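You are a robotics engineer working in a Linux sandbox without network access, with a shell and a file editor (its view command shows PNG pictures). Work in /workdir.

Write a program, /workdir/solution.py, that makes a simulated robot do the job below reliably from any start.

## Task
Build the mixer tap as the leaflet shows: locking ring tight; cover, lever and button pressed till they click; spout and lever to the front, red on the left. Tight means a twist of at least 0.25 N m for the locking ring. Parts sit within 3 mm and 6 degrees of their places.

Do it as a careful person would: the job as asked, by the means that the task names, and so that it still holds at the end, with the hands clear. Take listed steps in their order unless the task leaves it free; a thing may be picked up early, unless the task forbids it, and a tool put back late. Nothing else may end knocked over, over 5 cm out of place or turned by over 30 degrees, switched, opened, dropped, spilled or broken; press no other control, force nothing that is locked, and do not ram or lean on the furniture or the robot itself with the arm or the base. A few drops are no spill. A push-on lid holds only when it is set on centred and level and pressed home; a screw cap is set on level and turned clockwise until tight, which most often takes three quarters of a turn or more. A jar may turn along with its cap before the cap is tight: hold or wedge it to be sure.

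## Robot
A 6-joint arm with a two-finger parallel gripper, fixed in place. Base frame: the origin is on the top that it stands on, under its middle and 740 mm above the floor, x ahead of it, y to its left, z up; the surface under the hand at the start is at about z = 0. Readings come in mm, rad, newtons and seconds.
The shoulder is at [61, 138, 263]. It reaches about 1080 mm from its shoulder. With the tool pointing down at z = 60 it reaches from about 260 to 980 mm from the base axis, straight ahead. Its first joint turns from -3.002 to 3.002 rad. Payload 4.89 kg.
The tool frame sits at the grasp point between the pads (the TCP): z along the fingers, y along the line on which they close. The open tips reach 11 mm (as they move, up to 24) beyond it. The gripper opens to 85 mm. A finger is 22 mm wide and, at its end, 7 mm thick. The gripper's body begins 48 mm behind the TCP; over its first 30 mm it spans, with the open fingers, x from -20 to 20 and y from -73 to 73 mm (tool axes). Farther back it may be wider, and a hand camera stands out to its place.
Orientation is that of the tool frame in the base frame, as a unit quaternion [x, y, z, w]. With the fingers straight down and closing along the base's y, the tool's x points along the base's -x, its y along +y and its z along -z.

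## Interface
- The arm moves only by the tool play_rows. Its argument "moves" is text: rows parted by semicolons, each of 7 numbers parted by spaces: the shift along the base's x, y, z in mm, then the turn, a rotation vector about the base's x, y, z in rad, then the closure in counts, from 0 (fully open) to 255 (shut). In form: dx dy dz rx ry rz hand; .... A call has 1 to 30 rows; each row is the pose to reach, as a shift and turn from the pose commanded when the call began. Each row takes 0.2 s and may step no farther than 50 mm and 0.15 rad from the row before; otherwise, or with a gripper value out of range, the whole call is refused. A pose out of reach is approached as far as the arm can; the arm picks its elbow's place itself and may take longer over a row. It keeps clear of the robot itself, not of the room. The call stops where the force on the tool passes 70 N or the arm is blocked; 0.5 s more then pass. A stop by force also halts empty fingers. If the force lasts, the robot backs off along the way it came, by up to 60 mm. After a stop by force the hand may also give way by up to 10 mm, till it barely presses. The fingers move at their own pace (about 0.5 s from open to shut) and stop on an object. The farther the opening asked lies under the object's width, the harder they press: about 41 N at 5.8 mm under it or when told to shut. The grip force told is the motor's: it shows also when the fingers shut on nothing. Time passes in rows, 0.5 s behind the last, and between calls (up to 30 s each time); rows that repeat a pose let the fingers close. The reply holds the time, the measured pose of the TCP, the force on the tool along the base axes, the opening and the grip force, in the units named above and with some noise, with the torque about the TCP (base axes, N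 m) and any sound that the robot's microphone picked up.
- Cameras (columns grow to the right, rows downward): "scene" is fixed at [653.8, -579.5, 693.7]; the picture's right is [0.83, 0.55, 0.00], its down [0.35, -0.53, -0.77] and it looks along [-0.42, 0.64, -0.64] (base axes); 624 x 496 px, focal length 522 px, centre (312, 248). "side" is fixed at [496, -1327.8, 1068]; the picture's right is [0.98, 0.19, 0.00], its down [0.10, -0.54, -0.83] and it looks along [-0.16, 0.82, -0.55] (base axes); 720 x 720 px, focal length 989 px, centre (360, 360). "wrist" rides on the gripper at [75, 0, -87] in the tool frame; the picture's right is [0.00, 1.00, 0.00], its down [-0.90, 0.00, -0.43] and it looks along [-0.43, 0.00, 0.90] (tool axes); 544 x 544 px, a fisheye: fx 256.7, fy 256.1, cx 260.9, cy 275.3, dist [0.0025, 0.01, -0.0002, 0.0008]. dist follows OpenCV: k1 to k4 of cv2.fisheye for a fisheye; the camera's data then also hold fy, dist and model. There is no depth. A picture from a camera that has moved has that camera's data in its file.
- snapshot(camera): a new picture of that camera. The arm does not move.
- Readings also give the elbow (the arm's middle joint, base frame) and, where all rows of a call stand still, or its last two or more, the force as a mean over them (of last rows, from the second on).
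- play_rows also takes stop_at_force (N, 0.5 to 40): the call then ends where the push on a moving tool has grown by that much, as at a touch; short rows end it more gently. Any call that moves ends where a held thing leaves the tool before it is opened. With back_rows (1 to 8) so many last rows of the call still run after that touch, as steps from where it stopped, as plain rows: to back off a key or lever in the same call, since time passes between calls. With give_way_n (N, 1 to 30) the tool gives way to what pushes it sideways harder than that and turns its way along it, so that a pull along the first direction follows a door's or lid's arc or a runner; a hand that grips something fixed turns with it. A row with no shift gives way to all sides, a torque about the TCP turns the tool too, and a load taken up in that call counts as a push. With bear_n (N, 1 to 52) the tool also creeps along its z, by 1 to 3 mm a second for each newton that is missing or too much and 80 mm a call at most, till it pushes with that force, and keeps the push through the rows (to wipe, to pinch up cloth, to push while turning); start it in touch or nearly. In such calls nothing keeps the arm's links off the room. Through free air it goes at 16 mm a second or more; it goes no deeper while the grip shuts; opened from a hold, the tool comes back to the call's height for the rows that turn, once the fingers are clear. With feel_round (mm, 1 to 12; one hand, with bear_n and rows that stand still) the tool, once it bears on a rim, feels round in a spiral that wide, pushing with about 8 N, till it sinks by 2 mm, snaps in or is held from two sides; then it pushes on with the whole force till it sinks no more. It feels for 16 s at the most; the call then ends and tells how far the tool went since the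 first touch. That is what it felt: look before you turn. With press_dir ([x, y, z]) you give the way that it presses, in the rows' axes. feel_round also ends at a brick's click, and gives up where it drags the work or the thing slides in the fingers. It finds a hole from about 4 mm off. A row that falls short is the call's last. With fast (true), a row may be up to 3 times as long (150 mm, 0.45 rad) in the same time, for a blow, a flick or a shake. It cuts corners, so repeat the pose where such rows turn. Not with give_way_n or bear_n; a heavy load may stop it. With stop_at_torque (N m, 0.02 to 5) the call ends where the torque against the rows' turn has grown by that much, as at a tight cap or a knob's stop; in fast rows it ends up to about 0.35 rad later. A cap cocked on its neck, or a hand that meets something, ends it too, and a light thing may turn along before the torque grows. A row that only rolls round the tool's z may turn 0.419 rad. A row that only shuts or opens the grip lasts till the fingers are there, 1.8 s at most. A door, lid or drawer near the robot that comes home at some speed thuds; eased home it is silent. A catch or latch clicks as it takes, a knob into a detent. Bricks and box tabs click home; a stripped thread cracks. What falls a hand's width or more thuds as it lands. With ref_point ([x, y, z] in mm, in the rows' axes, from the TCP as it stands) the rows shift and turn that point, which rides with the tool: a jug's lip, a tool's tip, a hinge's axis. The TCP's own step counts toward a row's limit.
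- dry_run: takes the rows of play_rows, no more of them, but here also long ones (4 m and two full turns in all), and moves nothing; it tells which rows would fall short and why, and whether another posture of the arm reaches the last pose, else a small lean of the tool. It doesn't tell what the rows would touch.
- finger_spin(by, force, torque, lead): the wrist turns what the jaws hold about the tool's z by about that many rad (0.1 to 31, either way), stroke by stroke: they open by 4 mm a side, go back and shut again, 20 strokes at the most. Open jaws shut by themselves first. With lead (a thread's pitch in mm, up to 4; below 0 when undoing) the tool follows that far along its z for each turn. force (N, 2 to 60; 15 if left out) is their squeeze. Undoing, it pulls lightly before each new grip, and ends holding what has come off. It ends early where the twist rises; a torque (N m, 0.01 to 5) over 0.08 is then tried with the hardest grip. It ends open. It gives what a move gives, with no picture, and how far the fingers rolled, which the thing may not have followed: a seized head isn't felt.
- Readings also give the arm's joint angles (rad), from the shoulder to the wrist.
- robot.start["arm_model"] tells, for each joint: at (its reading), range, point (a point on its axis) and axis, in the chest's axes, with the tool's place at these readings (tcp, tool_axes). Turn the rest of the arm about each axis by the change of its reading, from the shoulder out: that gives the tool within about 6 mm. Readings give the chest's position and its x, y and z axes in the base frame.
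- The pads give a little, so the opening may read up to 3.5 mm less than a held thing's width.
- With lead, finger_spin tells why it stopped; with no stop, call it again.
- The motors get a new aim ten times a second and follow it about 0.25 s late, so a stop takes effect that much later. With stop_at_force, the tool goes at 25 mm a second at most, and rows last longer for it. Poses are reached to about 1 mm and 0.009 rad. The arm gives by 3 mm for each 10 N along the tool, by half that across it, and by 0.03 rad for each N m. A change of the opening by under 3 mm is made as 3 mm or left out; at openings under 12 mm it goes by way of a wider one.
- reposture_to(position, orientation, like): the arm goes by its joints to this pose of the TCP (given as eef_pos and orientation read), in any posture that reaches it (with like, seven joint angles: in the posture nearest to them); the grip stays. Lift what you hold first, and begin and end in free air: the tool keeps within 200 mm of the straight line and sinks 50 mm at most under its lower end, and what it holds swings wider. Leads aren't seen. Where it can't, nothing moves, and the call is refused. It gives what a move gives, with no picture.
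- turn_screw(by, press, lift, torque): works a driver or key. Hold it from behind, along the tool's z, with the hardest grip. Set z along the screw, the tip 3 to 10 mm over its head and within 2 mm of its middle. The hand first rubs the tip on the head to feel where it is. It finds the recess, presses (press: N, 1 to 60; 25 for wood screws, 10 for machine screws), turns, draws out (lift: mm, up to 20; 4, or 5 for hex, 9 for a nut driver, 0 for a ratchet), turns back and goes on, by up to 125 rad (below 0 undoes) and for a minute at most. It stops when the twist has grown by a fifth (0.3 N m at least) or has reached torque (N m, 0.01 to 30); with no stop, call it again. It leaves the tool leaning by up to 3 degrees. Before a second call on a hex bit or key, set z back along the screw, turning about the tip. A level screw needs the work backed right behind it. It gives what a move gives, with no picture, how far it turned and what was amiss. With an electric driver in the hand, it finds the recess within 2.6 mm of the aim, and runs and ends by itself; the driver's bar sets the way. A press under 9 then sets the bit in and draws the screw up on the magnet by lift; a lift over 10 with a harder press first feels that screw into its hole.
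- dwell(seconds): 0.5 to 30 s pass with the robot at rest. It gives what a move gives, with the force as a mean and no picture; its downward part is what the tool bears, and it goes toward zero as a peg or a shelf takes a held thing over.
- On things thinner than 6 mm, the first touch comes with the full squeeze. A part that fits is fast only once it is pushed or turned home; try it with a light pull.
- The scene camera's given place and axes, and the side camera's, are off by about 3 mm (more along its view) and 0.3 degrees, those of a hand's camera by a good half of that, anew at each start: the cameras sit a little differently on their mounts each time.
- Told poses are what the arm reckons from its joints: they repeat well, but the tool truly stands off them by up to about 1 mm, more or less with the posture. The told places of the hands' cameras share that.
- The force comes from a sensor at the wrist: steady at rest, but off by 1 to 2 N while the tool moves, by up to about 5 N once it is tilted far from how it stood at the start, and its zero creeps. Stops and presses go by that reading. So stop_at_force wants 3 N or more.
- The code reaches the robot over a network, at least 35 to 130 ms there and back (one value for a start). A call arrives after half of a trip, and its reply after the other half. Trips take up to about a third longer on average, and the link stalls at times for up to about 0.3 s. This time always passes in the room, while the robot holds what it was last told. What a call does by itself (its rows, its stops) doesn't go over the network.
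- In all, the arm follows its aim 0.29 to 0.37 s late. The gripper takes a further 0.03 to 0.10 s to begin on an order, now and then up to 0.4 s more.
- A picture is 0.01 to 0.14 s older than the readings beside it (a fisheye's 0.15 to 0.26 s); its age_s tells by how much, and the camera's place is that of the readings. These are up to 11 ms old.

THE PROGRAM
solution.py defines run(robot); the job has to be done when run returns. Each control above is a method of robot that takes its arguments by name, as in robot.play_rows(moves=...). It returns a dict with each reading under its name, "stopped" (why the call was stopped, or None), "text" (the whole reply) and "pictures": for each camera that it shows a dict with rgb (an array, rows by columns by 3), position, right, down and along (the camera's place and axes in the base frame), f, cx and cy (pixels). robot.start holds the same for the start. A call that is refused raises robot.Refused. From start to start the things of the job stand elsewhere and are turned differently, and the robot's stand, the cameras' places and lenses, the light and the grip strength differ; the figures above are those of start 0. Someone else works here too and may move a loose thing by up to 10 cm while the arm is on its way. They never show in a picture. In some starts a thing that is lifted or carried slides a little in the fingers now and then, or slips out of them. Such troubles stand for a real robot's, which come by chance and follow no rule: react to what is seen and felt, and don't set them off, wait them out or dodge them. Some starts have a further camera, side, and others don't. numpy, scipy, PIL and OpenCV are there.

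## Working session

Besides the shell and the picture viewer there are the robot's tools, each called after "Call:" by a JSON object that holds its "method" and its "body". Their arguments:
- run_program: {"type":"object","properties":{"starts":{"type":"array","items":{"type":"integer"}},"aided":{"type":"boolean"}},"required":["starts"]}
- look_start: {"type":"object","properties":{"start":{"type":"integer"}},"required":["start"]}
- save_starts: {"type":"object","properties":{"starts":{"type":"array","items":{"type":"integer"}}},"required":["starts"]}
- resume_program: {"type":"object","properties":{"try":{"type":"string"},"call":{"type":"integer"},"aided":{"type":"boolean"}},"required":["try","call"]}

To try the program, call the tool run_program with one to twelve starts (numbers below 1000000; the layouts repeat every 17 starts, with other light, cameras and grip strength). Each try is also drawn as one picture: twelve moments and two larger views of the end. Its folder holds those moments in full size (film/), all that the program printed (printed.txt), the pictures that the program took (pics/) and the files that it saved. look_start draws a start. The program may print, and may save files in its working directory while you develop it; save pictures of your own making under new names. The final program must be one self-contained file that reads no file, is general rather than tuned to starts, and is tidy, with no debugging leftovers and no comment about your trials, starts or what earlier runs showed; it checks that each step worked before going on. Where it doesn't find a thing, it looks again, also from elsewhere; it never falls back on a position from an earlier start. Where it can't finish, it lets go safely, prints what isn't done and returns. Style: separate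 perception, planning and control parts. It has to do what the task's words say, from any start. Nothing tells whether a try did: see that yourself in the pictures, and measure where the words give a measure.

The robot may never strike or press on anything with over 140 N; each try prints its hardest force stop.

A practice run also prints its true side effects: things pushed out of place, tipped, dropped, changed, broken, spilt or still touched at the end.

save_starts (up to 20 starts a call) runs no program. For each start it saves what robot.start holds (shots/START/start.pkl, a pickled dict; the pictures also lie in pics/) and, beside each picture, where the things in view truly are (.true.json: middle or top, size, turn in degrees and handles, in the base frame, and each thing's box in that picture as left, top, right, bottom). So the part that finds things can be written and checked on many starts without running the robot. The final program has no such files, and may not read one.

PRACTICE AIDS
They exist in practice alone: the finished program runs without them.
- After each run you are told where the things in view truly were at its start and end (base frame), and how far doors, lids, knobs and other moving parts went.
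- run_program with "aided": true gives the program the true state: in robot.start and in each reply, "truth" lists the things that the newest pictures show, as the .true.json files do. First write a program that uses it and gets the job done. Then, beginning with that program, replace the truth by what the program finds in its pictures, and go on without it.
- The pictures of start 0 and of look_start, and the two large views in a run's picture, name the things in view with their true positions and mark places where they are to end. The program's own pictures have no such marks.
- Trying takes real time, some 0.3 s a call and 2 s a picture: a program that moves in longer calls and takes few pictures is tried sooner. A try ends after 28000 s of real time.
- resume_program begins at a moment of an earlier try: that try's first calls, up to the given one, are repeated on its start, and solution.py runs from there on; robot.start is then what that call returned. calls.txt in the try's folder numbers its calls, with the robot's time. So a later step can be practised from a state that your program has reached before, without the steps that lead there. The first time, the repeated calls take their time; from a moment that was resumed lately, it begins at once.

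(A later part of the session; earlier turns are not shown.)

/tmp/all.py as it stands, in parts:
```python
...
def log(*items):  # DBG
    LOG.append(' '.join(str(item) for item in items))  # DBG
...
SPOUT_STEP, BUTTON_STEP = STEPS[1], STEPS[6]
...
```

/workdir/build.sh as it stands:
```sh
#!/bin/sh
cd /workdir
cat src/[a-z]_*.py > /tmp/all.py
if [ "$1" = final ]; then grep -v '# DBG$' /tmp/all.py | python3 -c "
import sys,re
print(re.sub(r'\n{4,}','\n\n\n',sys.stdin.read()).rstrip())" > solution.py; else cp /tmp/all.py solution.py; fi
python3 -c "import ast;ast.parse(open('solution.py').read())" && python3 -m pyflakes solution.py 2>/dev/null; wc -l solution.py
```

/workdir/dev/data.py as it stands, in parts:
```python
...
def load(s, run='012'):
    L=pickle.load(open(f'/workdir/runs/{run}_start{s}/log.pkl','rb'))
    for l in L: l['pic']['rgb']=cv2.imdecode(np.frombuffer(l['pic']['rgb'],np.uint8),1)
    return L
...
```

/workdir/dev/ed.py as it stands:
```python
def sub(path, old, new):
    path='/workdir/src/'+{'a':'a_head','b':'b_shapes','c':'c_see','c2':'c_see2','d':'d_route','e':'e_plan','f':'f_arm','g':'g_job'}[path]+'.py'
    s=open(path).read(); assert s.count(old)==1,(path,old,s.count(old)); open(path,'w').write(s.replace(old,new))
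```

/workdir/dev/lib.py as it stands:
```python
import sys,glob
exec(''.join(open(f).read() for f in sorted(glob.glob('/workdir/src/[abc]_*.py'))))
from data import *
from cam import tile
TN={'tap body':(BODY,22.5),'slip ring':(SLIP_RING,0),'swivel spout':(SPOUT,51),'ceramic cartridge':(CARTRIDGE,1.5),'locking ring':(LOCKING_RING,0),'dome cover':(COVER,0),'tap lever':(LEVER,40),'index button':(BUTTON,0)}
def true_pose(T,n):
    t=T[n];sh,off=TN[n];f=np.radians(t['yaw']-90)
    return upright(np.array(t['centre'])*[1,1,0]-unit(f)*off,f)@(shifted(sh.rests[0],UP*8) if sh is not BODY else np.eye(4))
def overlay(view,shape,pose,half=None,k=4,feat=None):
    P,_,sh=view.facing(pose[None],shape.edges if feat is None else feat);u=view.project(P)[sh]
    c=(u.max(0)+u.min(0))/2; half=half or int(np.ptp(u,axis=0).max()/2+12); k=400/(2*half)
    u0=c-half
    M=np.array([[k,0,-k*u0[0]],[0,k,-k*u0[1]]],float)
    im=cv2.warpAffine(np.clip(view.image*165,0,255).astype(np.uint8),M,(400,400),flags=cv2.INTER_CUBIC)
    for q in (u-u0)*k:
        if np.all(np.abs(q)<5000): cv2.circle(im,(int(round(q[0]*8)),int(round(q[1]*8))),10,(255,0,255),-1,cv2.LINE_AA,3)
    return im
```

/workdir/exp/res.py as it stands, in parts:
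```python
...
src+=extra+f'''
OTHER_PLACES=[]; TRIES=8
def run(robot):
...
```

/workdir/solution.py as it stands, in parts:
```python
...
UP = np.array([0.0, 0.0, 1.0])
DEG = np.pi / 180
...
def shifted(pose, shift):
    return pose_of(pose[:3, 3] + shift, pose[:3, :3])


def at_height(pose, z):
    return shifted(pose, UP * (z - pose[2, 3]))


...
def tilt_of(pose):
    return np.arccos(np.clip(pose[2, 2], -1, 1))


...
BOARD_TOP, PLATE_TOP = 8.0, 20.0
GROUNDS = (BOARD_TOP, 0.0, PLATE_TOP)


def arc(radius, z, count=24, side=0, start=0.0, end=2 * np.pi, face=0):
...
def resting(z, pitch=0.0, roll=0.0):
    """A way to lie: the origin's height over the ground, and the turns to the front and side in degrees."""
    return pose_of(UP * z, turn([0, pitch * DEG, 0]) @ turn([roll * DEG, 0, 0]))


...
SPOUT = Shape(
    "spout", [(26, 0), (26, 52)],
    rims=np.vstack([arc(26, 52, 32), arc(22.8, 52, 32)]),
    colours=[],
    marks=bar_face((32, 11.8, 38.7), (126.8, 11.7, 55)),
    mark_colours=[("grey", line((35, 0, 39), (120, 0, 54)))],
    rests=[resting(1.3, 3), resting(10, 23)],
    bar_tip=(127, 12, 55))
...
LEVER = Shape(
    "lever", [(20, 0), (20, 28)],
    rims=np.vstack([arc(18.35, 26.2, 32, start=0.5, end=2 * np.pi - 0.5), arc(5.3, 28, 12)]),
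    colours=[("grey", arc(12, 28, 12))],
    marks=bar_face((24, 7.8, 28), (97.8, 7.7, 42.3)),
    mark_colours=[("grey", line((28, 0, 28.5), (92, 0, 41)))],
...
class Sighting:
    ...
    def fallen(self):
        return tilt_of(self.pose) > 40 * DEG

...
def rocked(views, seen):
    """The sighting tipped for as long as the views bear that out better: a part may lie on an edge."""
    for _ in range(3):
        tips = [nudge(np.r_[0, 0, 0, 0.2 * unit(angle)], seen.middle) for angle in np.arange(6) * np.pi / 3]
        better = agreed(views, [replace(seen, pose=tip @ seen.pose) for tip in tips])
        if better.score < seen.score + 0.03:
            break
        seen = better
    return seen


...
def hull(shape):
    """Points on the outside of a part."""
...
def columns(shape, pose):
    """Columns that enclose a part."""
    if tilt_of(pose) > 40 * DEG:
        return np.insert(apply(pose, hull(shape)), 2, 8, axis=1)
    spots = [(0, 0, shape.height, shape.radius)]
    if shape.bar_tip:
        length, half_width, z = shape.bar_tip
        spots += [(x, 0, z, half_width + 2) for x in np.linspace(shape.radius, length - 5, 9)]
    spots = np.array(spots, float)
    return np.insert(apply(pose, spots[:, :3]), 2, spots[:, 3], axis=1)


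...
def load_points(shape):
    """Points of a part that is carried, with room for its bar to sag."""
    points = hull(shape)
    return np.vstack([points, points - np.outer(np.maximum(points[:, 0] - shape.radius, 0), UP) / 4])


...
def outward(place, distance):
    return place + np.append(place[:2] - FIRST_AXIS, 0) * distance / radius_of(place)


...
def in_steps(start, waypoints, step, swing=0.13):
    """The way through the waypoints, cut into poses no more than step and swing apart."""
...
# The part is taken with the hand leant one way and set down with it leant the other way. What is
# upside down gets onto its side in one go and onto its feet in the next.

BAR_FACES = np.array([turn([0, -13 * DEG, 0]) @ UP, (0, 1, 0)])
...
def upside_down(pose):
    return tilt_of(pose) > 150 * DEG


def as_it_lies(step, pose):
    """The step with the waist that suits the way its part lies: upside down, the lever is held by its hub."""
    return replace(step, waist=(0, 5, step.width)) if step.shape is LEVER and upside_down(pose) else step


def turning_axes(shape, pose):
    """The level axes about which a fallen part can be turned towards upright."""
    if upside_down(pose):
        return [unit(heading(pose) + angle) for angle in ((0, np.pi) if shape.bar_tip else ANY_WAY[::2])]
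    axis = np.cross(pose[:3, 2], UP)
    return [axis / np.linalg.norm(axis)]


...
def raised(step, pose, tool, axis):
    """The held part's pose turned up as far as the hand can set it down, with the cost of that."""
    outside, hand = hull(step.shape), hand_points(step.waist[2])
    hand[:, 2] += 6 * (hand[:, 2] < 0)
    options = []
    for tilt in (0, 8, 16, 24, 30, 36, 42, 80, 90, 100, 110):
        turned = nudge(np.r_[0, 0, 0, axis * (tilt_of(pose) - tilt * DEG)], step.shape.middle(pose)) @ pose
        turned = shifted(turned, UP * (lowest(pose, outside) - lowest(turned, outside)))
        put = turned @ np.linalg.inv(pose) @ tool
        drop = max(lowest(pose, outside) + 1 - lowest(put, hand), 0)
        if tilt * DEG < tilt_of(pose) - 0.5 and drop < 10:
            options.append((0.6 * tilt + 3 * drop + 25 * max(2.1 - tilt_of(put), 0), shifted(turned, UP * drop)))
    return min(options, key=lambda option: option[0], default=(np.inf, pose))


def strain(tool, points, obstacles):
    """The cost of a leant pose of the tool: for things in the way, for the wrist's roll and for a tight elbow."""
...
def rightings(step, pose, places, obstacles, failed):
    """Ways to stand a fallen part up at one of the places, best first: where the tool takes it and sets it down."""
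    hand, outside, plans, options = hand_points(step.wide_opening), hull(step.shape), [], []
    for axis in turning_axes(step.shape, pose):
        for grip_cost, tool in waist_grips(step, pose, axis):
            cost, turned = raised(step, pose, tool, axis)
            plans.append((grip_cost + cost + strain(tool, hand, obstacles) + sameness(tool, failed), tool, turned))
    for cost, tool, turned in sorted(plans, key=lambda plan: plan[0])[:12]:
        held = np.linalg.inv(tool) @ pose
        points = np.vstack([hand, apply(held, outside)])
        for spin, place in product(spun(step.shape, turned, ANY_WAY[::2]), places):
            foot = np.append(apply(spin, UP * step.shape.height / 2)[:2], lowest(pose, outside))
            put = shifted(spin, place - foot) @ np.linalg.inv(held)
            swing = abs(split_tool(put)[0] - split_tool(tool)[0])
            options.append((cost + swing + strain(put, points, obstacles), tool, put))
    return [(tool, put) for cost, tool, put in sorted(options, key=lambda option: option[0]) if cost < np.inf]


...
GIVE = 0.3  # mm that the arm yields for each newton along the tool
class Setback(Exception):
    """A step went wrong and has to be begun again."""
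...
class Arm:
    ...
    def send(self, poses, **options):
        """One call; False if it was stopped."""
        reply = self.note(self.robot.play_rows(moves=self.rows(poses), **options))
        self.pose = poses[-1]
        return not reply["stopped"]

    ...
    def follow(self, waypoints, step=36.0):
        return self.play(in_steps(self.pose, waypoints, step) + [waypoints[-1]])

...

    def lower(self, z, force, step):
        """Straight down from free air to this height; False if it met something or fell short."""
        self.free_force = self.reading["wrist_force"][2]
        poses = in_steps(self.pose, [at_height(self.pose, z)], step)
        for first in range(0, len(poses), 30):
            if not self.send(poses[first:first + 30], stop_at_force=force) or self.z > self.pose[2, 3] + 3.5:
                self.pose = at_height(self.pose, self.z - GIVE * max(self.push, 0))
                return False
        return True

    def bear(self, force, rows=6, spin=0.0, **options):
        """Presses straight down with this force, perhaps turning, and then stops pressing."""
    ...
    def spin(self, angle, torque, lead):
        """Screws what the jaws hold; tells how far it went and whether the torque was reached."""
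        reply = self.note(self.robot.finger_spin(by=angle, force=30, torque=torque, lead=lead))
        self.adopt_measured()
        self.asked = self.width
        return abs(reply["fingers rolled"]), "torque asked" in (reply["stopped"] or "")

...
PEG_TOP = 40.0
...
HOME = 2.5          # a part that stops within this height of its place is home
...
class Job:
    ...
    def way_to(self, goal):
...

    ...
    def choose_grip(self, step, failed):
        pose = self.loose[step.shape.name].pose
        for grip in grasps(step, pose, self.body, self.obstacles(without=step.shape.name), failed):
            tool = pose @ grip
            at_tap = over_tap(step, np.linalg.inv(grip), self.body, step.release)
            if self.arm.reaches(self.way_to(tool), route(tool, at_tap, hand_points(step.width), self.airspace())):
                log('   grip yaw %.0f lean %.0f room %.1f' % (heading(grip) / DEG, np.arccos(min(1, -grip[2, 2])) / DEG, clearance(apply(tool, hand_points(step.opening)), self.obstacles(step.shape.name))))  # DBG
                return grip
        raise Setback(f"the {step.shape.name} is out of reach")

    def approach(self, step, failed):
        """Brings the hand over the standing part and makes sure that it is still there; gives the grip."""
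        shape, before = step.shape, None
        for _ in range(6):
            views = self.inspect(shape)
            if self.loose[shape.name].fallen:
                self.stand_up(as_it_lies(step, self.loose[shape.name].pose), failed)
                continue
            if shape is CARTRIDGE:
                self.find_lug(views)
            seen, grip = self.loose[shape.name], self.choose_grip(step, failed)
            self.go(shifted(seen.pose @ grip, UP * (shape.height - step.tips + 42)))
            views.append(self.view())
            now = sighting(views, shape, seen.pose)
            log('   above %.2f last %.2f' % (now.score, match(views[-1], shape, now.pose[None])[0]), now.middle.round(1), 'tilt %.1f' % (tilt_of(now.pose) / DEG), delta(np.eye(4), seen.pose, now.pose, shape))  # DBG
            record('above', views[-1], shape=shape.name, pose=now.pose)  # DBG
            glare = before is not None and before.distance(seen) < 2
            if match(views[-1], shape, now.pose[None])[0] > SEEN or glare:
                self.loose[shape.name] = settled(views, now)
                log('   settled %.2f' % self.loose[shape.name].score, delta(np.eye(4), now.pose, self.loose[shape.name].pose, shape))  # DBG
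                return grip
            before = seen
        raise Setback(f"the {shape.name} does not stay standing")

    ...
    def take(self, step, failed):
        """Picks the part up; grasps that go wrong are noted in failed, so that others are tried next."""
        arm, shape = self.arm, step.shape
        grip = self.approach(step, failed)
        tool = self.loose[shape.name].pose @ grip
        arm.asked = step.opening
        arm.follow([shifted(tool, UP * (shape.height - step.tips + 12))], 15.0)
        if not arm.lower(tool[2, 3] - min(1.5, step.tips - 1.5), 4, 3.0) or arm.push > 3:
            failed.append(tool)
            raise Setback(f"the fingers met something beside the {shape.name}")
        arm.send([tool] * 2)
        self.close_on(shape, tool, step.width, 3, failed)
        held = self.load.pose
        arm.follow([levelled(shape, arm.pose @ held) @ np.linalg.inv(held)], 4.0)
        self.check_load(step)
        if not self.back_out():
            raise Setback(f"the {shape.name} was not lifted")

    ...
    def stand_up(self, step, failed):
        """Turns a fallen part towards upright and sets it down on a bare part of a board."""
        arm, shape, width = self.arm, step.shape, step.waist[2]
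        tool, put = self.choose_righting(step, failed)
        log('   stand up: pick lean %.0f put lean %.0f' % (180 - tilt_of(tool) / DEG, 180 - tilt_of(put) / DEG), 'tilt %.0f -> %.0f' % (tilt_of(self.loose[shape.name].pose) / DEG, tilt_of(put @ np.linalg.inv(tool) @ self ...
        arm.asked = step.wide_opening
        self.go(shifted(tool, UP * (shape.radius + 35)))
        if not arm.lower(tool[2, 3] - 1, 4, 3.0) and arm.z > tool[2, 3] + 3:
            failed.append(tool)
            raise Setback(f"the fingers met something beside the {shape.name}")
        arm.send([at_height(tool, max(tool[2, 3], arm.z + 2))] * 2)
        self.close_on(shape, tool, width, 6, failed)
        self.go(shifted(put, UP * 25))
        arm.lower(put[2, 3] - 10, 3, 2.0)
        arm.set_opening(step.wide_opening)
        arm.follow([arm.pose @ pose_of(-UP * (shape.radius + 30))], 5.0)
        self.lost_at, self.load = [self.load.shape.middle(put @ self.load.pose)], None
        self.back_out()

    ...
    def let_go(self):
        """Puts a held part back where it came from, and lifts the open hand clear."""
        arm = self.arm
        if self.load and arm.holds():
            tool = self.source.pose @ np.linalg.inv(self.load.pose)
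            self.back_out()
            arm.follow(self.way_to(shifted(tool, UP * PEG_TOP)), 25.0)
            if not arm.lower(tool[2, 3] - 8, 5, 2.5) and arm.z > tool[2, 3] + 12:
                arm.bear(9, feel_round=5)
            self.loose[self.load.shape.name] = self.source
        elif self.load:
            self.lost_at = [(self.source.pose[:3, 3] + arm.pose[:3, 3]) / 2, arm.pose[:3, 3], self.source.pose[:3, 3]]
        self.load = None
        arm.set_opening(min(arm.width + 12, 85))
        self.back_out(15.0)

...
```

View /workdir/pics/w1.png

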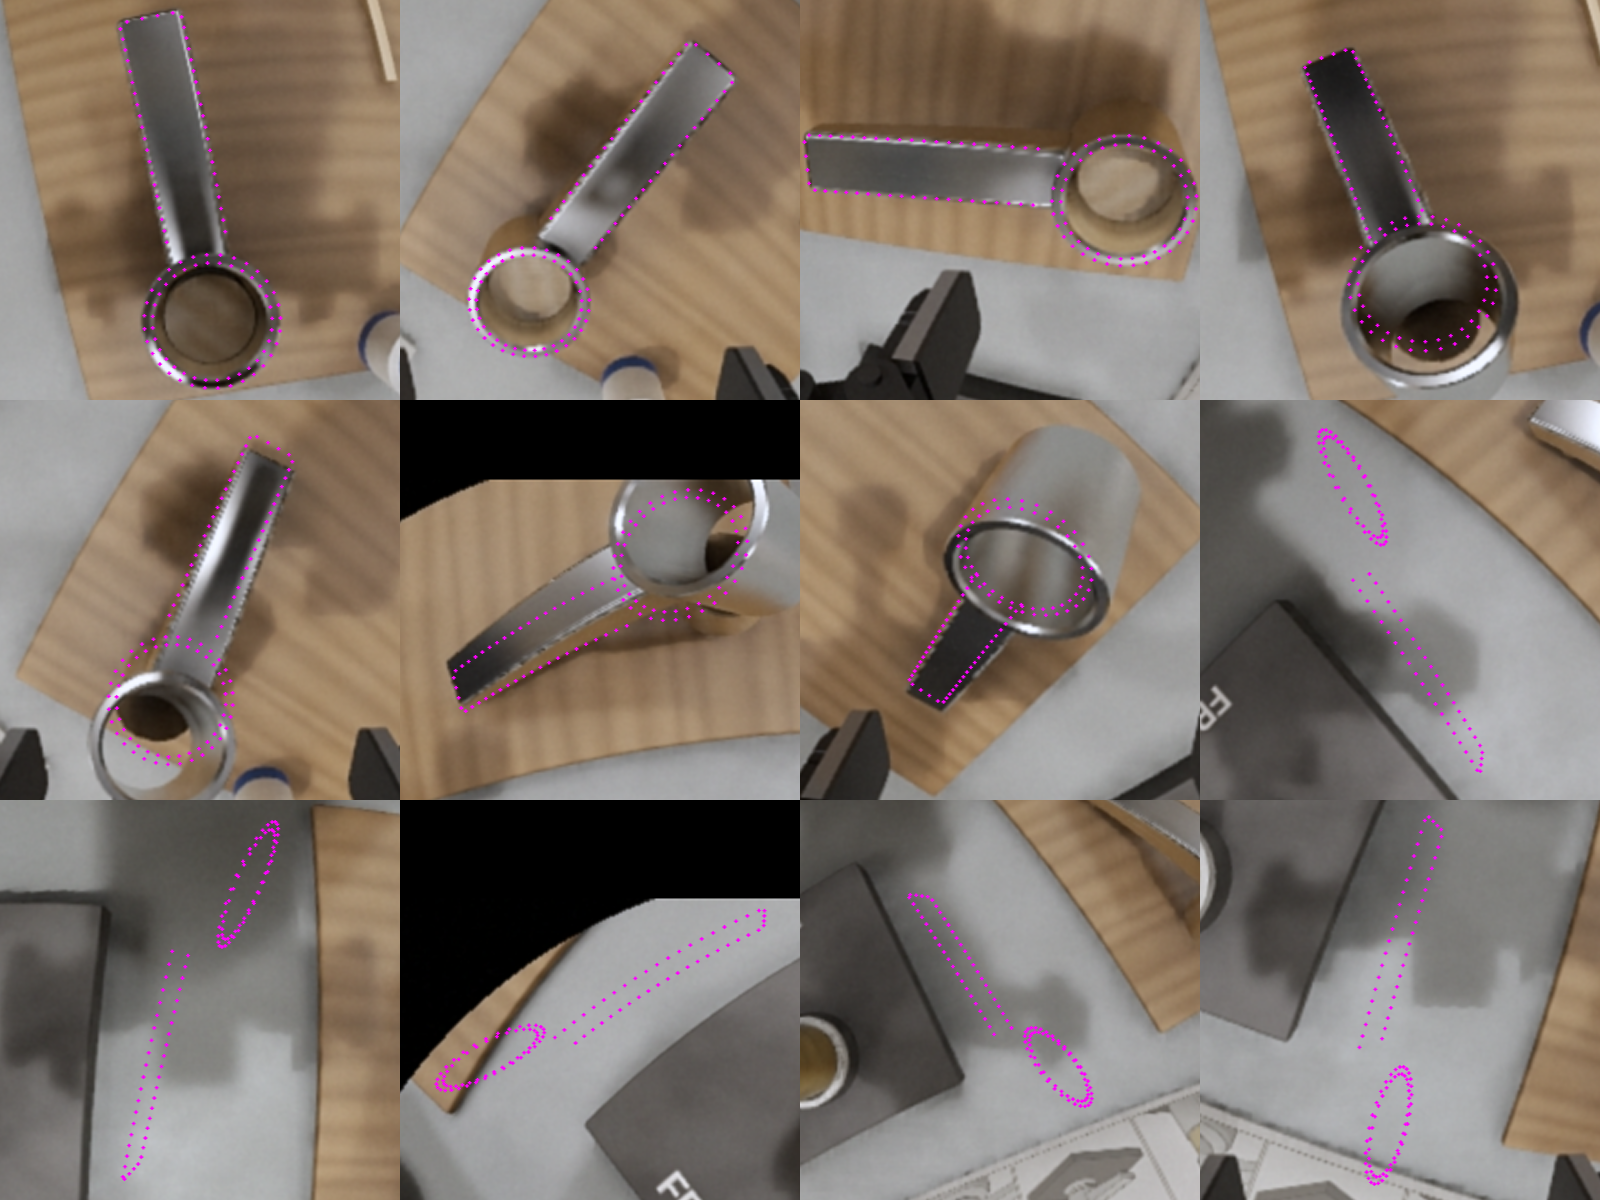

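```bash
cd /workdir; for s in 68 70; do grep -B7 -A7 'Trying' runs/047_start$s/log.txt | grep -v picture | cut -c1-130; done; grep -E 'STEP|Trying|spot|search|stand up|above|grip|settled' runs/047_start67/log.txt | sed -n '/STEP lever/,$p' | cut -c1-140;  grep -E 'STEP|Trying|spot|search|stand up|above|grip|settled' runs/047_start69/log.txt | sed -n '43,52p' | cut -c1-140
```

```text
   grip yaw 150 lean 0 room 94.8
      t313 [388.6 -80.4  96.6] F[0.3 0.  0.1] w84.7 
   above 0.75 last 0.82 [388.4 -79.9  36.8] tilt 0.7 [0.1 0.1 1.0 | -0.1 0.2 1.1]
   settled 0.74 [-0.3 0.2 1.2 | 0.7 0.3 0.0]
      t315 [388.5 -79.9  69.5] F[0.  0.5 0.4] w72.1 
      t318 [388.3 -79.9  35.3] F[-0.7 -0.7  1.8] w72.1 stopped in row 12: FORCE; 's line, as far along as the tool got
Trying again: the fingers met something beside the cover.
      t319 [388.3 -79.8  35.2] F[0.  0.1 0.4] w84.0 
      t321 [388.  -79.5  65.2] F[-0.1  0.  -0.8] w84.0 
STEP cover
      t322 [ 448.5 -124.2  108.8] F[ 0.   0.  -0.6] w84.0 
      t325 [392.9 -79.  108.4] F[ 0.4 -0.3 -0.2] w84.0 
   grip yaw 80 lean 0 room 17.4
      t82 [362.7 282.3 123.4] F[0.1 0.1 0.3] w85.3 
   above 0.72 last 0.74 [363.4 283.   60. ] tilt 3.6 [0.2 0.1 -0.3 | -0.5 -0.1 0.0]
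   settled 0.72 [-0.1 -0.2 1.2 | -1.5 0.2 0.1]
      t83 [362.7 282.7  93.8] F[ 0.1  0.2 -0.2] w65.3 
      t86 [363.1 282.8  69.7] F[ 0.4 -0.1  1.3] w65.3 stopped in row 9: FORCE; 's line, as far along as the tool got
Trying again: the fingers met something beside the spout.
      t87 [363.1 282.8  69.6] F[0.3 0.  0.7] w77.2 
      t89 [362.9 282.7 110.3] F[0. 0. 0.] w77.2 
STEP spout
      t91 [400.7 314.6 149.9] F[-0.3  0.7  0.1] w85.3 
      t94 [335.2 286.3 149.9] F[0.3 0.2 0.1] w85.3 
--
   grip yaw 105 lean 0 room 19.7
      t338 [ 422.  -275.6   97.5] F[0.  0.6 0.2] w85.3 
   above 0.78 last 0.84 [ 421.8 -275.6   37.8] tilt 0.9 [-0.1 -0.2 1.6 | 0.1 -0.5 0.1]
   settled 0.78 [0.0 0.0 0.2 | 0.8 0.4 -0.0]
      t340 [ 422.1 -275.8   69. ] F[0.5 0.5 1. ] w71.2 
      t343 [ 422.5 -275.6   36.9] F[0.3 0.  1.3] w71.2 stopped in row 12: FORCE; 's line, as far along as the tool got
Trying again: the fingers met something beside the cover.
      t344 [ 422.5 -275.6   36.9] F[0.5 0.  0.2] w83.2 
      t346 [ 422.3 -275.7  119.1] F[ 0.1  0.5 -0.2] w83.2 
STEP cover
      t348 [ 465.9 -336.5  107.6] F[-0.1  0.7  0.1] w83.2 
      t351 [ 426.7 -276.9  108.7] F[-0.1  0.5  0.3] w83.2 
STEP lever
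   spot lever 0.60 [ 335.  -255.5   31.6] tilt 3.1 [0.6, 0.6] [-0.4 -0.4 -4.2 | -0.3 3.6 -1.5]
   grip yaw 0 lean 0 room 33.4
   above 0.58 last 0.54 [ 335.1 -255.5   33.1] tilt 3.5 [0.1 -0.0 1.5 | 0.3 0.4 0.1]
   settled 0.57 [0.0 0.5 2.9 | -0.0 -3.5 -0.8]
Trying again: the arm was stopped on its way.
STEP lever
   spot lever 0.00 [ 332.  -263.8   36.5] tilt 0.2 [0.01, 0.0] [-3.1 -8.8 0.5 | 0.2 -0.1 46.8]
   search lever [ 335. -255.   36.] []
   search lever [ 335. -255.   36.] [([342, -137, 40], 5, 0.45), ([342, -135, 36], 1, 0.41), ([342, -135, 37], 174, 0.35)]
   spot lever 0.61 [ 341.3 -133.    37.4] tilt 3.3 [0.62, 0.61] [-0.2 3.5 -2.5 | 3.6 -0.7 -1.2]
   grip yaw 30 lean 0 room 8.9
   above 0.63 last 0.68 [ 341.4 -133.1   36.3] tilt 1.8 [0.1 -0.0 -1.0 | 1.5 1.3 0.2]
   settled 0.63 [0.1 -0.0 -0.3 | -0.3 1.8 0.1]
STEP button
   spot button 0.66 [ 318.5 -108.3   23.3] tilt 0.8 [0.89, 0.66] [1.0 0.4 0.4 | 0.4 0.8 -1.2]
   grip yaw 0 lean 0 room 66.8
   above 0.76 last 0.76 [ 318.6 -108.2   23. ] tilt 1.3 [0.1 0.1 -0.3 | 0.2 0.5 0.4]
   settled 0.76 [-0.0 0.0 0.0 | -0.2 -1.3 -0.2]
Trying again: the fingers met something beside the button.
STEP button
   spot button 0.65 [ 319.  -108.2   22.1] tilt 0.7 [0.89, 0.65] [0.4 -0.1 -0.9 | 0.4 0.6 -0.9]
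   grip yaw -60 lean 0 room 54.2
   above 0.78 last 0.78 [ 318.8 -108.3   22.7] tilt 1.7 [-0.1 -0.1 0.6 | 0.7 0.8 0.2]
   settled 0.79 [-0.0 0.0 0.3 | -1.1 -1.4 0.2]
   above 0.64 last 0.63 [352.5 129.6  92.3] tilt 32.6 [-0.8 0.1 3.1 | 2.0 -1.2 1.2]
   settled 0.64 [0.0 0.0 0.0 | 0.0 -0.0 0.0]
Trying again: the fingers met something beside the spout.
STEP spout
   spot spout 0.69 [351.7 129.4  96.3] tilt 36.2 [0.69, 0.7] [-0.8 -0.3 4.0 | 2.7 -3.0 1.0]
Trying again: the spout is out of reach.
STEP spout
   spot spout 0.69 [351.8 129.3  95.5] tilt 35.9 [0.69, 0.69] [0.1 -0.1 -0.8 | 0.5 0.5 0.4]
Trying again: the spout is out of reach.
STEP spout
```

```bash
cd /workdir; python3 - <<'E'
import re,glob,collections
for run in ('043','045','047'):
    out=collections.defaultdict(list)
    for f in sorted(glob.glob(f'runs/{run}_start*/log.txt')):
        L=open(f).read().splitlines(); step=''
        for i,l in enumerate(L):
            if l.startswith('STEP'): step=l[5:]
            if 'FORCE' in l:
                fz=lambda s: float(re.search(r'F\[(.*?)\]',s)[1].split()[2])
                prev=[x for x in L[max(0,i-4):i] if ' F[' in x][-1]
                nxt=' '.join(L[i+1].split()[:2]) if not L[i+1].strip().startswith('t') or 'top gap' in L[i+1] else 'move'
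                out[nxt].append(round(fz(l)-fz(prev),1))
    for k,v in out.items(): print(run,k,len(v),sorted(v)[:12],'...',sorted(v)[-3:])
E
grep -B3 -A1 'beside the button' runs/047_start67/log.txt | cut -c1-140
```

```text
043 lowered gap 72 [-3.2, -2.7, -2.1, -2.1, -2.1, -1.9, -1.6, -1.2, -0.8, -0.7, -0.6, -0.6] ... [2.2, 2.3, 2.4]
043 top gap 60 [0.3, 0.3, 0.3, 0.4, 0.4, 0.4, 0.6, 0.6, 0.6, 0.6, 0.6, 0.7] ... [2.5, 3.2, 3.3]
043 Trying again: 2 [0.1, 0.4] ... [0.1, 0.4]
045 lowered gap 75 [-2.9, -2.7, -2.4, -2.2, -2.0, -2.0, -2.0, -1.9, -1.9, -1.8, -1.7, -1.7] ... [1.9, 2.2, 2.5]
045 top gap 55 [0.1, 0.3, 0.4, 0.5, 0.5, 0.6, 0.7, 0.7, 0.7, 0.7, 0.8, 0.8] ... [2.3, 2.3, 4.0]
045 Trying again: 7 [-1.3, -0.7, -0.2, -0.1, -0.1, 0.7, 1.5] ... [-0.1, 0.7, 1.5]
045 move 4 [-0.5, -0.4, 1.6, 1.7] ... [-0.4, 1.6, 1.7]
047 lowered gap 66 [-3.3, -3.2, -3.0, -2.4, -2.2, -1.8, -1.7, -1.4, -1.3, -1.0, -0.8, -0.6] ... [1.8, 2.0, 2.3]
047 top gap 54 [0.0, 0.2, 0.3, 0.5, 0.5, 0.6, 0.6, 0.6, 0.6, 0.6, 0.7, 0.7] ... [2.7, 3.0, 3.6]
047 move 1 [0.4] ... [0.4]
047 Trying again: 4 [0.3, 1.4, 1.5, 2.1] ... [1.4, 1.5, 2.1]
   settled 0.76 [-0.0 0.0 0.0 | -0.2 -1.3 -0.2]
      t552 [ 318.8 -108.2   59.2] F[-1.3 -0.4  0.6] w30.7 stops so far: 1, the hardest at 70 N
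      t554 [ 318.8 -108.5   43.3] F[-1.2 -0.6  0.9] w30.7 out of reach, approached as far as the arm can: row 7 (row 7: the arm would meet t
Trying again: the fingers met something beside the button.
      t555 [ 318.8 -108.5   43.3] F[-1.2 -0.6  1.1] w42.9 stops so far: 1, the hardest at 70 N
```

```bash
cd /workdir/dev && python3 - <<'E'
from ed import sub
sub('b','rests=[resting(1.3, 3), resting(10, 23)],','rests=[resting(1.3, 3), resting(10, 23), resting(46, 36)],  # round its peg, off it, on top of it')
sub('d','''    """Points of a part that is carried, with room for its bar to sag."""
    points = hull(shape)
    return np.vstack([points, points - np.outer(np.maximum(points[:, 0] - shape.radius, 0), UP) / 4])
''','''    """Points of a part that is carried, with room for its bar to sag; no finger holds the lever's up."""
    points, sag = hull(shape), 1.2 if shape is LEVER else 0.25
    return np.vstack([points, points - sag * np.outer(np.maximum(points[:, 0] - shape.radius, 0), UP)])
''')
sub('f','''    def lower(self, z, force, step):
        """Straight down from free air to this height; False if it met something or fell short."""
        self.free_force = self.reading["wrist_force"][2]
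        poses = in_steps(self.pose, [at_height(self.pose, z)], step)
        for first in range(0, len(poses), 30):
            if not self.send(poses[first:first + 30], stop_at_force=force) or self.z > self.pose[2, 3] + 3.5:
                self.pose = at_height(self.pose, self.z - GIVE * max(self.push, 0))
''','''    def lower(self, z, force, step, along=UP):
        """In a straight line from free air down to this height; False if it met something or fell short."""
        self.free_force = self.reading["wrist_force"][2]
        poses = in_steps(self.pose, [at_height(self.pose, z, along)], step)
        for first in range(0, len(poses), 30):
            if not self.send(poses[first:first + 30], stop_at_force=force) or self.z > self.pose[2, 3] + 3.5:
                self.pose = at_height(self.pose, self.z - GIVE * max(self.push, 0), along)
''')
sub('a','''def at_height(pose, z):
    return shifted(pose, UP * (z - pose[2, 3]))
''','''def at_height(pose, z, along=UP):
    return shifted(pose, along * (z - pose[2, 3]) / along[2])
''')
sub('e','''    """The step with the waist that suits the way its part lies: upside down, the lever is held by its hub."""
    return replace(step, waist=(0, 5, step.width)) if step.shape is LEVER and upside_down(pose) else step
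''','''    """The step with the waist that suits the way its part lies."""
    if step.shape is LEVER and upside_down(pose):
        return replace(step, waist=(0, 5, step.width))
    if step.shape is SPOUT and tilt_of(pose) < FALLEN:
        return replace(step, waist=(62, 33, 24))
    return step
''')
sub('e','''        if tilt * DEG < tilt_of(pose) - 0.5 and drop < 10:''','''        if tilt * DEG <= max(tilt_of(pose) - 0.5, 0) and drop < 10:''')
sub('e','''    return [axis / np.linalg.norm(axis)]''','''    return [axis / (np.linalg.norm(axis) + 1e-9)]''')
sub('e','''            options.append((cost + swing + strain(put, points, obstacles), tool, put))
''','''            inward = max(spin[:3, 0] @ (place - outward(place, 1)), 0) * (step.shape is SPOUT)
            options.append((cost + swing + 40 * inward + strain(put, points, obstacles), tool, put))
''')
sub('e','''# upside down gets onto its side in one go and onto its feet in the next.
''','''# upside down gets onto its side in one go and onto its feet in the next. The spout tips forward onto
# its bar, and the hand has to lean with it; so the bar is not left pointing at the robot.
''')
sub('c2','return tilt_of(self.pose) > 40 * DEG','return tilt_of(self.pose) > FALLEN')
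sub('d','if tilt_of(pose) > 40 * DEG:','if tilt_of(pose) > FALLEN:')
sub('b','''GROUNDS = (BOARD_TOP, 0.0, PLATE_TOP)
''','''GROUNDS = (BOARD_TOP, 0.0, PLATE_TOP)
FALLEN = 43 * DEG  # the tilt from which a part counts as fallen over
''')
sub('g','''                return grip
        raise Setback(f"the {step.shape.name} is out of reach")
''','''                return grip
        if step.shape is SPOUT:
            self.stand_up(step, failed)
        raise Setback(f"the {step.shape.name} lay out of reach")
''')
sub('g','''                self.stand_up(as_it_lies(step, self.loose[shape.name].pose), failed)
''','''                self.stand_up(step, failed)
''')
sub('g','''        """Turns a fallen part towards upright and sets it down on a bare part of a board."""
''','''        """Turns a fallen or tipped part towards upright and sets it down on a bare part of a board."""
        step = as_it_lies(step, self.loose[step.shape.name].pose)
''')
sub('g','''        tool = self.loose[shape.name].pose @ grip
        arm.asked = step.opening
        arm.follow([shifted(tool, UP * (shape.height - step.tips + 12))], 15.0)
        if not arm.lower(tool[2, 3] - min(1.5, step.tips - 1.5), 4, 3.0) or arm.push > 3:
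''','''        tool, axis = self.loose[shape.name].pose @ grip, self.loose[shape.name].pose[:3, 2]
        arm.asked = step.opening
        arm.follow([shifted(tool, axis * (shape.height - step.tips + 12))], 15.0)
        arm.lower(tool[2, 3] - min(1.5, step.tips - 1.5), 4, 3.0, axis)
        if arm.z > tool[2, 3] + HOME or arm.push > 3:
''')
sub('g','''            arm.follow(self.way_to(shifted(tool, UP * PEG_TOP)), 25.0)
            if not arm.lower(tool[2, 3] - 8, 5, 2.5) and arm.z > tool[2, 3] + 12:
                arm.bear(9, feel_round=5)
''','''            for _ in range(3):
                if arm.follow(self.way_to(shifted(tool, UP * PEG_TOP)), 25.0):
                    break
            arm.lower(tool[2, 3] - 8, 5, 2.5)
            if self.load.shape is SPOUT and arm.z > tool[2, 3] + 12:
                arm.bear(9, feel_round=5)
''')
E
cd /workdir; awk '$2>93 && $2<99' runs/047_start69/calls.txt; python3 exp/res.py 047 69 1; sed -i 's/^OTHER_PLACES=\[\]; TRIES=8/pass/' solution.py
```

```text
67 93.9 s play_rows
68 95.3 s play_rows
69 95.4 s dry_run
70 98.3 s play_rows
71 98.4 s snapshot
```

Call:
{"method": "resume_program", "body": {"try": "047_start69", "call": 68, "aided": true}}

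```text
start 69: the program ran to its end; ended at 576 s after 271 calls; force stops 0; side effects: none; picture: runs/048_start69/film.png
truly, at the start (base frame, mm): slip ring middle [214.0, 236.0, 19.0], turned -79.0 degrees; swivel spout middle [318.0, 128.0, 35.0], turned -79.0 degrees; ceramic cartridge middle [383.0, 235.0, 44.0], turned -178.0 degrees; locking ring middle [211.0, -307.0, 21.0], turned 67.0 degrees; dome cover middle [242.0, -429.0, 23.0], turned -97.0 degrees; tap lever middle [366.0, -468.0, 30.0], turned -54.0 degrees; index button middle [241.0, -507.0, 16.0], turned -102.0 degrees; lever board middle [303.0, -425.0, 11.0], turned -97.0 degrees
truly, at the end (base frame, mm): slip ring middle [353.0, -121.0, 39.0], turned -116.0 degrees; swivel spout middle [301.0, -117.0, 70.0], turned -94.0 degrees; ceramic cartridge middle [351.0, -120.0, 111.0], turned -90.0 degrees; locking ring middle [352.0, -120.0, 108.0], turned 129.0 degrees; dome cover middle [352.0, -120.0, 111.0], turned -11.0 degrees; tap lever middle [312.0, -120.0, 153.0], turned -90.0 degrees; index button middle [352.0, -120.0, 160.0], turned -90.0 degrees; tap body middle [330.0, -120.0, 53.0], turned -91.0 degrees; leaflet middle [561.0, -82.0, 133.0], turned -90.0 degrees; lever board middle [303.0, -425.0, 11.0], turned -97.0 degrees; spout board middle [285.0, 183.0, 19.0], turned -79.0 degrees
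Trying again: the spout lay out of reach.
[] built
```

```bash
cd /workdir; grep -E 'STEP|Trying|TRUTH|spot|search|stand up|above|grip|swing|hand' runs/048_start69/log.txt | cut -c1-170 | head -28;  grep swing runs/048_start69/log.txt; grep -h swing runs/047_start70/log.txt runs/047_start67/log.txt
```

```text
STEP spout
   spot spout 0.67 [351.6 129.3  95.9] tilt 36.2 [0.7, 0.67] [-7.8 5.3 35.0 | 8.5 -32.7 7.9]
   stand up: pick lean 0 put lean 36 tilt 36 -> 0 [ 0.  -0.  15.9  1. ]
Trying again: the spout lay out of reach.
STEP spout
   TRUTH swivel spout [325.0, 122.0, 46.0] -> [231.0, 283.0, 24.0] yaw -71.0 -131.0 tilt 23
   search spout [278. 244.  59.] [([260, 257, 55], 20, 0.76), ([261, 257, 65], 22, 0.73), ([261, 255, 92], 38, 0.6)]
   spot spout 0.73 [263.3 258.   59. ] tilt 20.1 [0.75, 0.73] [3.1 1.0 4.2 | -0.8 0.2 1.0]
   grip yaw 80 lean 0 room 61.0
   above 0.73 last 0.73 [262.9 257.6  61.8] tilt 21.0 [-0.4 -0.3 2.8 | -1.9 0.5 -0.9]
   TRUTH swivel spout [231.0, 283.0, 24.0] -> [302.0, -121.0, 151.0] yaw -131.0 -90.0 tilt 2
   hand spout kept 0.64 [0.7 0.6 0.5 | -0.1 0.1 -0.2] slid 0.70 [-3.5 -0.3 -0.2 | 0.2 -4.1 0.2]
STEP cartridge
   TRUTH swivel spout [302.0, -121.0, 151.0] -> [302.0, -118.0, 70.0] yaw -90.0 -93.0 tilt 2
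   spot cartridge 0.50 [384.6 231.8  79.9] tilt 0.2 [0.89, 0.5] [0.8 0.3 -0.1 | -0.3 0.1 -3.0]
   spot cartridge 0.68 [384.6 231.7  79.7] tilt 0.1 [0.89, 0.49, 0.68] [0.8 0.3 -0.3 | -0.4 0.0 -3.7]
   grip yaw 0 lean 0 room 40.5
   above 0.66 last 0.54 [384.6 231.7  79.7] tilt 0.1 [-0.1 0.0 -0.1 | 0.0 -0.0 -0.0]
   TRUTH ceramic cartridge [383.0, 234.0, 44.0] -> [351.0, -121.0, 153.0] yaw -178.0 -90.0 tilt 0
   hand cartridge kept 0.58 [2.0 -1.0 1.4 | 0.0 0.1 0.1] slid 0.62 [0.2 -0.9 7.4 | 0.0 0.1 -0.0]
STEP locking ring
   TRUTH ceramic cartridge [351.0, -121.0, 153.0] -> [352.0, -120.0, 111.0] yaw -90.0 -89.0 tilt 0
   spot locking ring 0.85 [ 210.9 -308.6   33.1] tilt 0.5 [0.9, 0.85] [-0.7 0.6 0.8 | -0.5 -0.5 2.8]
   grip yaw 90 lean 0 room 32.8
   above 0.87 last 0.87 [ 210.9 -308.6   32.8] tilt 0.5 [0.0 0.0 -0.2 | -0.1 0.1 1.2]
   TRUTH locking ring [211.0, -307.0, 21.0] -> [351.0, -121.0, 177.0] yaw 67.0 153.0 tilt 0
   hand locking ring kept 0.70 [0.5 -1.3 0.4 | 0.0 0.0 -0.1] slid 0.69 [-0.1 -1.0 1.0 | -0.0 -0.3 -0.0]
STEP cover
   swing spout 0.75 -2.3
   swing button 0.90 0.8
   swing spout 0.78 -0.4
   swing spout 0.75 -2.0
   swing button 0.87 0.4
   swing spout 0.78 0.5
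   swing spout 0.67 -1.5
   swing button 0.83 -0.6
```

```bash
cd /workdir; for f in runs/04[3457]_start*/log.txt; do echo -n "$(echo $f | cut -c6-8,15-16): $(grep 'swing spout' $f | awk '{printf "%s ", $4}')| b $(grep 'swing button' $f | awk '{printf "%s ", $4}');  "; done
```

```text
04336: -1.0 | b 1.0 ;  04339: -0.2 | b 1.0 ;  04340: 0.5 | b 1.0 ;  04341: -1.2 | b 0.0 ;  04342: -0.2 | b 0.7 ;  04343: -0.4 | b 1.5 ;  04344: -0.3 | b -0.1 ;  04345: 0.2 | b -0.5 ;  04346: 0.7 | b 0.3 ;  04347: -3.8 -3.4 -3.7 -3.7 | b 0.2 0.4 0.6 0.4 ;  04348: 0.0 | b -2.5 ;  04349: | b ;  04437: -0.9 -1.0 | b -1.0 ;  04444: -0.6 -0.4 | b -0.4 ;  04445: -0.3 -0.9 | b -1.2 ;  04446: -3.4 -0.5 0.5 | b -1.3 ;  04447: 4.6 -0.1 0.0 | b -1.9 ;  04449: -4.7 0.8 0.3 | b -0.8 ;  04550: 0.5 -1.1 | b 0.3 ;  04551: 0.8 -1.5 -1.4 | b -5.1 0.1 ;  04552: | b ;  04553: 0.0 -1.7 | b 0.6 ;  04554: 0.8 0.0 | b -0.2 ;  04555: 1.3 -1.3 | b 1.2 ;  04556: 0.7 -0.3 | b 0.9 ;  04557: 0.6 0.3 | b 0.3 ;  04558: 1.2 0.2 0.3 | b 10.2 -0.4 ;  04559: 0.5 -0.9 | b -0.6 ;  04560: 0.1 -0.2 | b -0.9 ;  04561: 0.7 0.3 | b 0.2 ;  04752: -0.1 -0.3 | b -0.7 ;  04755: 0.4 -1.3 | b -2.6 ;  04762: 0.8 -0.4 | b 0.7 ;  04763: 0.5 -0.2 | b 1.5 ;  04764: -0.1 -1.7 | b -0.8 ;  04765: 0.0 -0.4 | b 1.9 ;  04766: 0.8 -0.8 | b -0.3 ;  04767: 0.5 -1.5 | b -0.6 ;  04768: 1.3 -0.8 -0.9 | b -3.8 -0.6 ;  04769: | b ;  04770: -0.4 -2.0 | b 0.4 ;  04771: 1.0 -1.1 | b -1.5 ;  
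```

```bash
cd /workdir/dev && python3 - <<'E'
from ed import sub
sub('g','[SPOUT_STEP, BUTTON_STEP], 3.3 * DEG','[SPOUT_STEP, BUTTON_STEP], 2.7 * DEG')
E
cd ..; ./build.sh
```

```text
1843 solution.py
```

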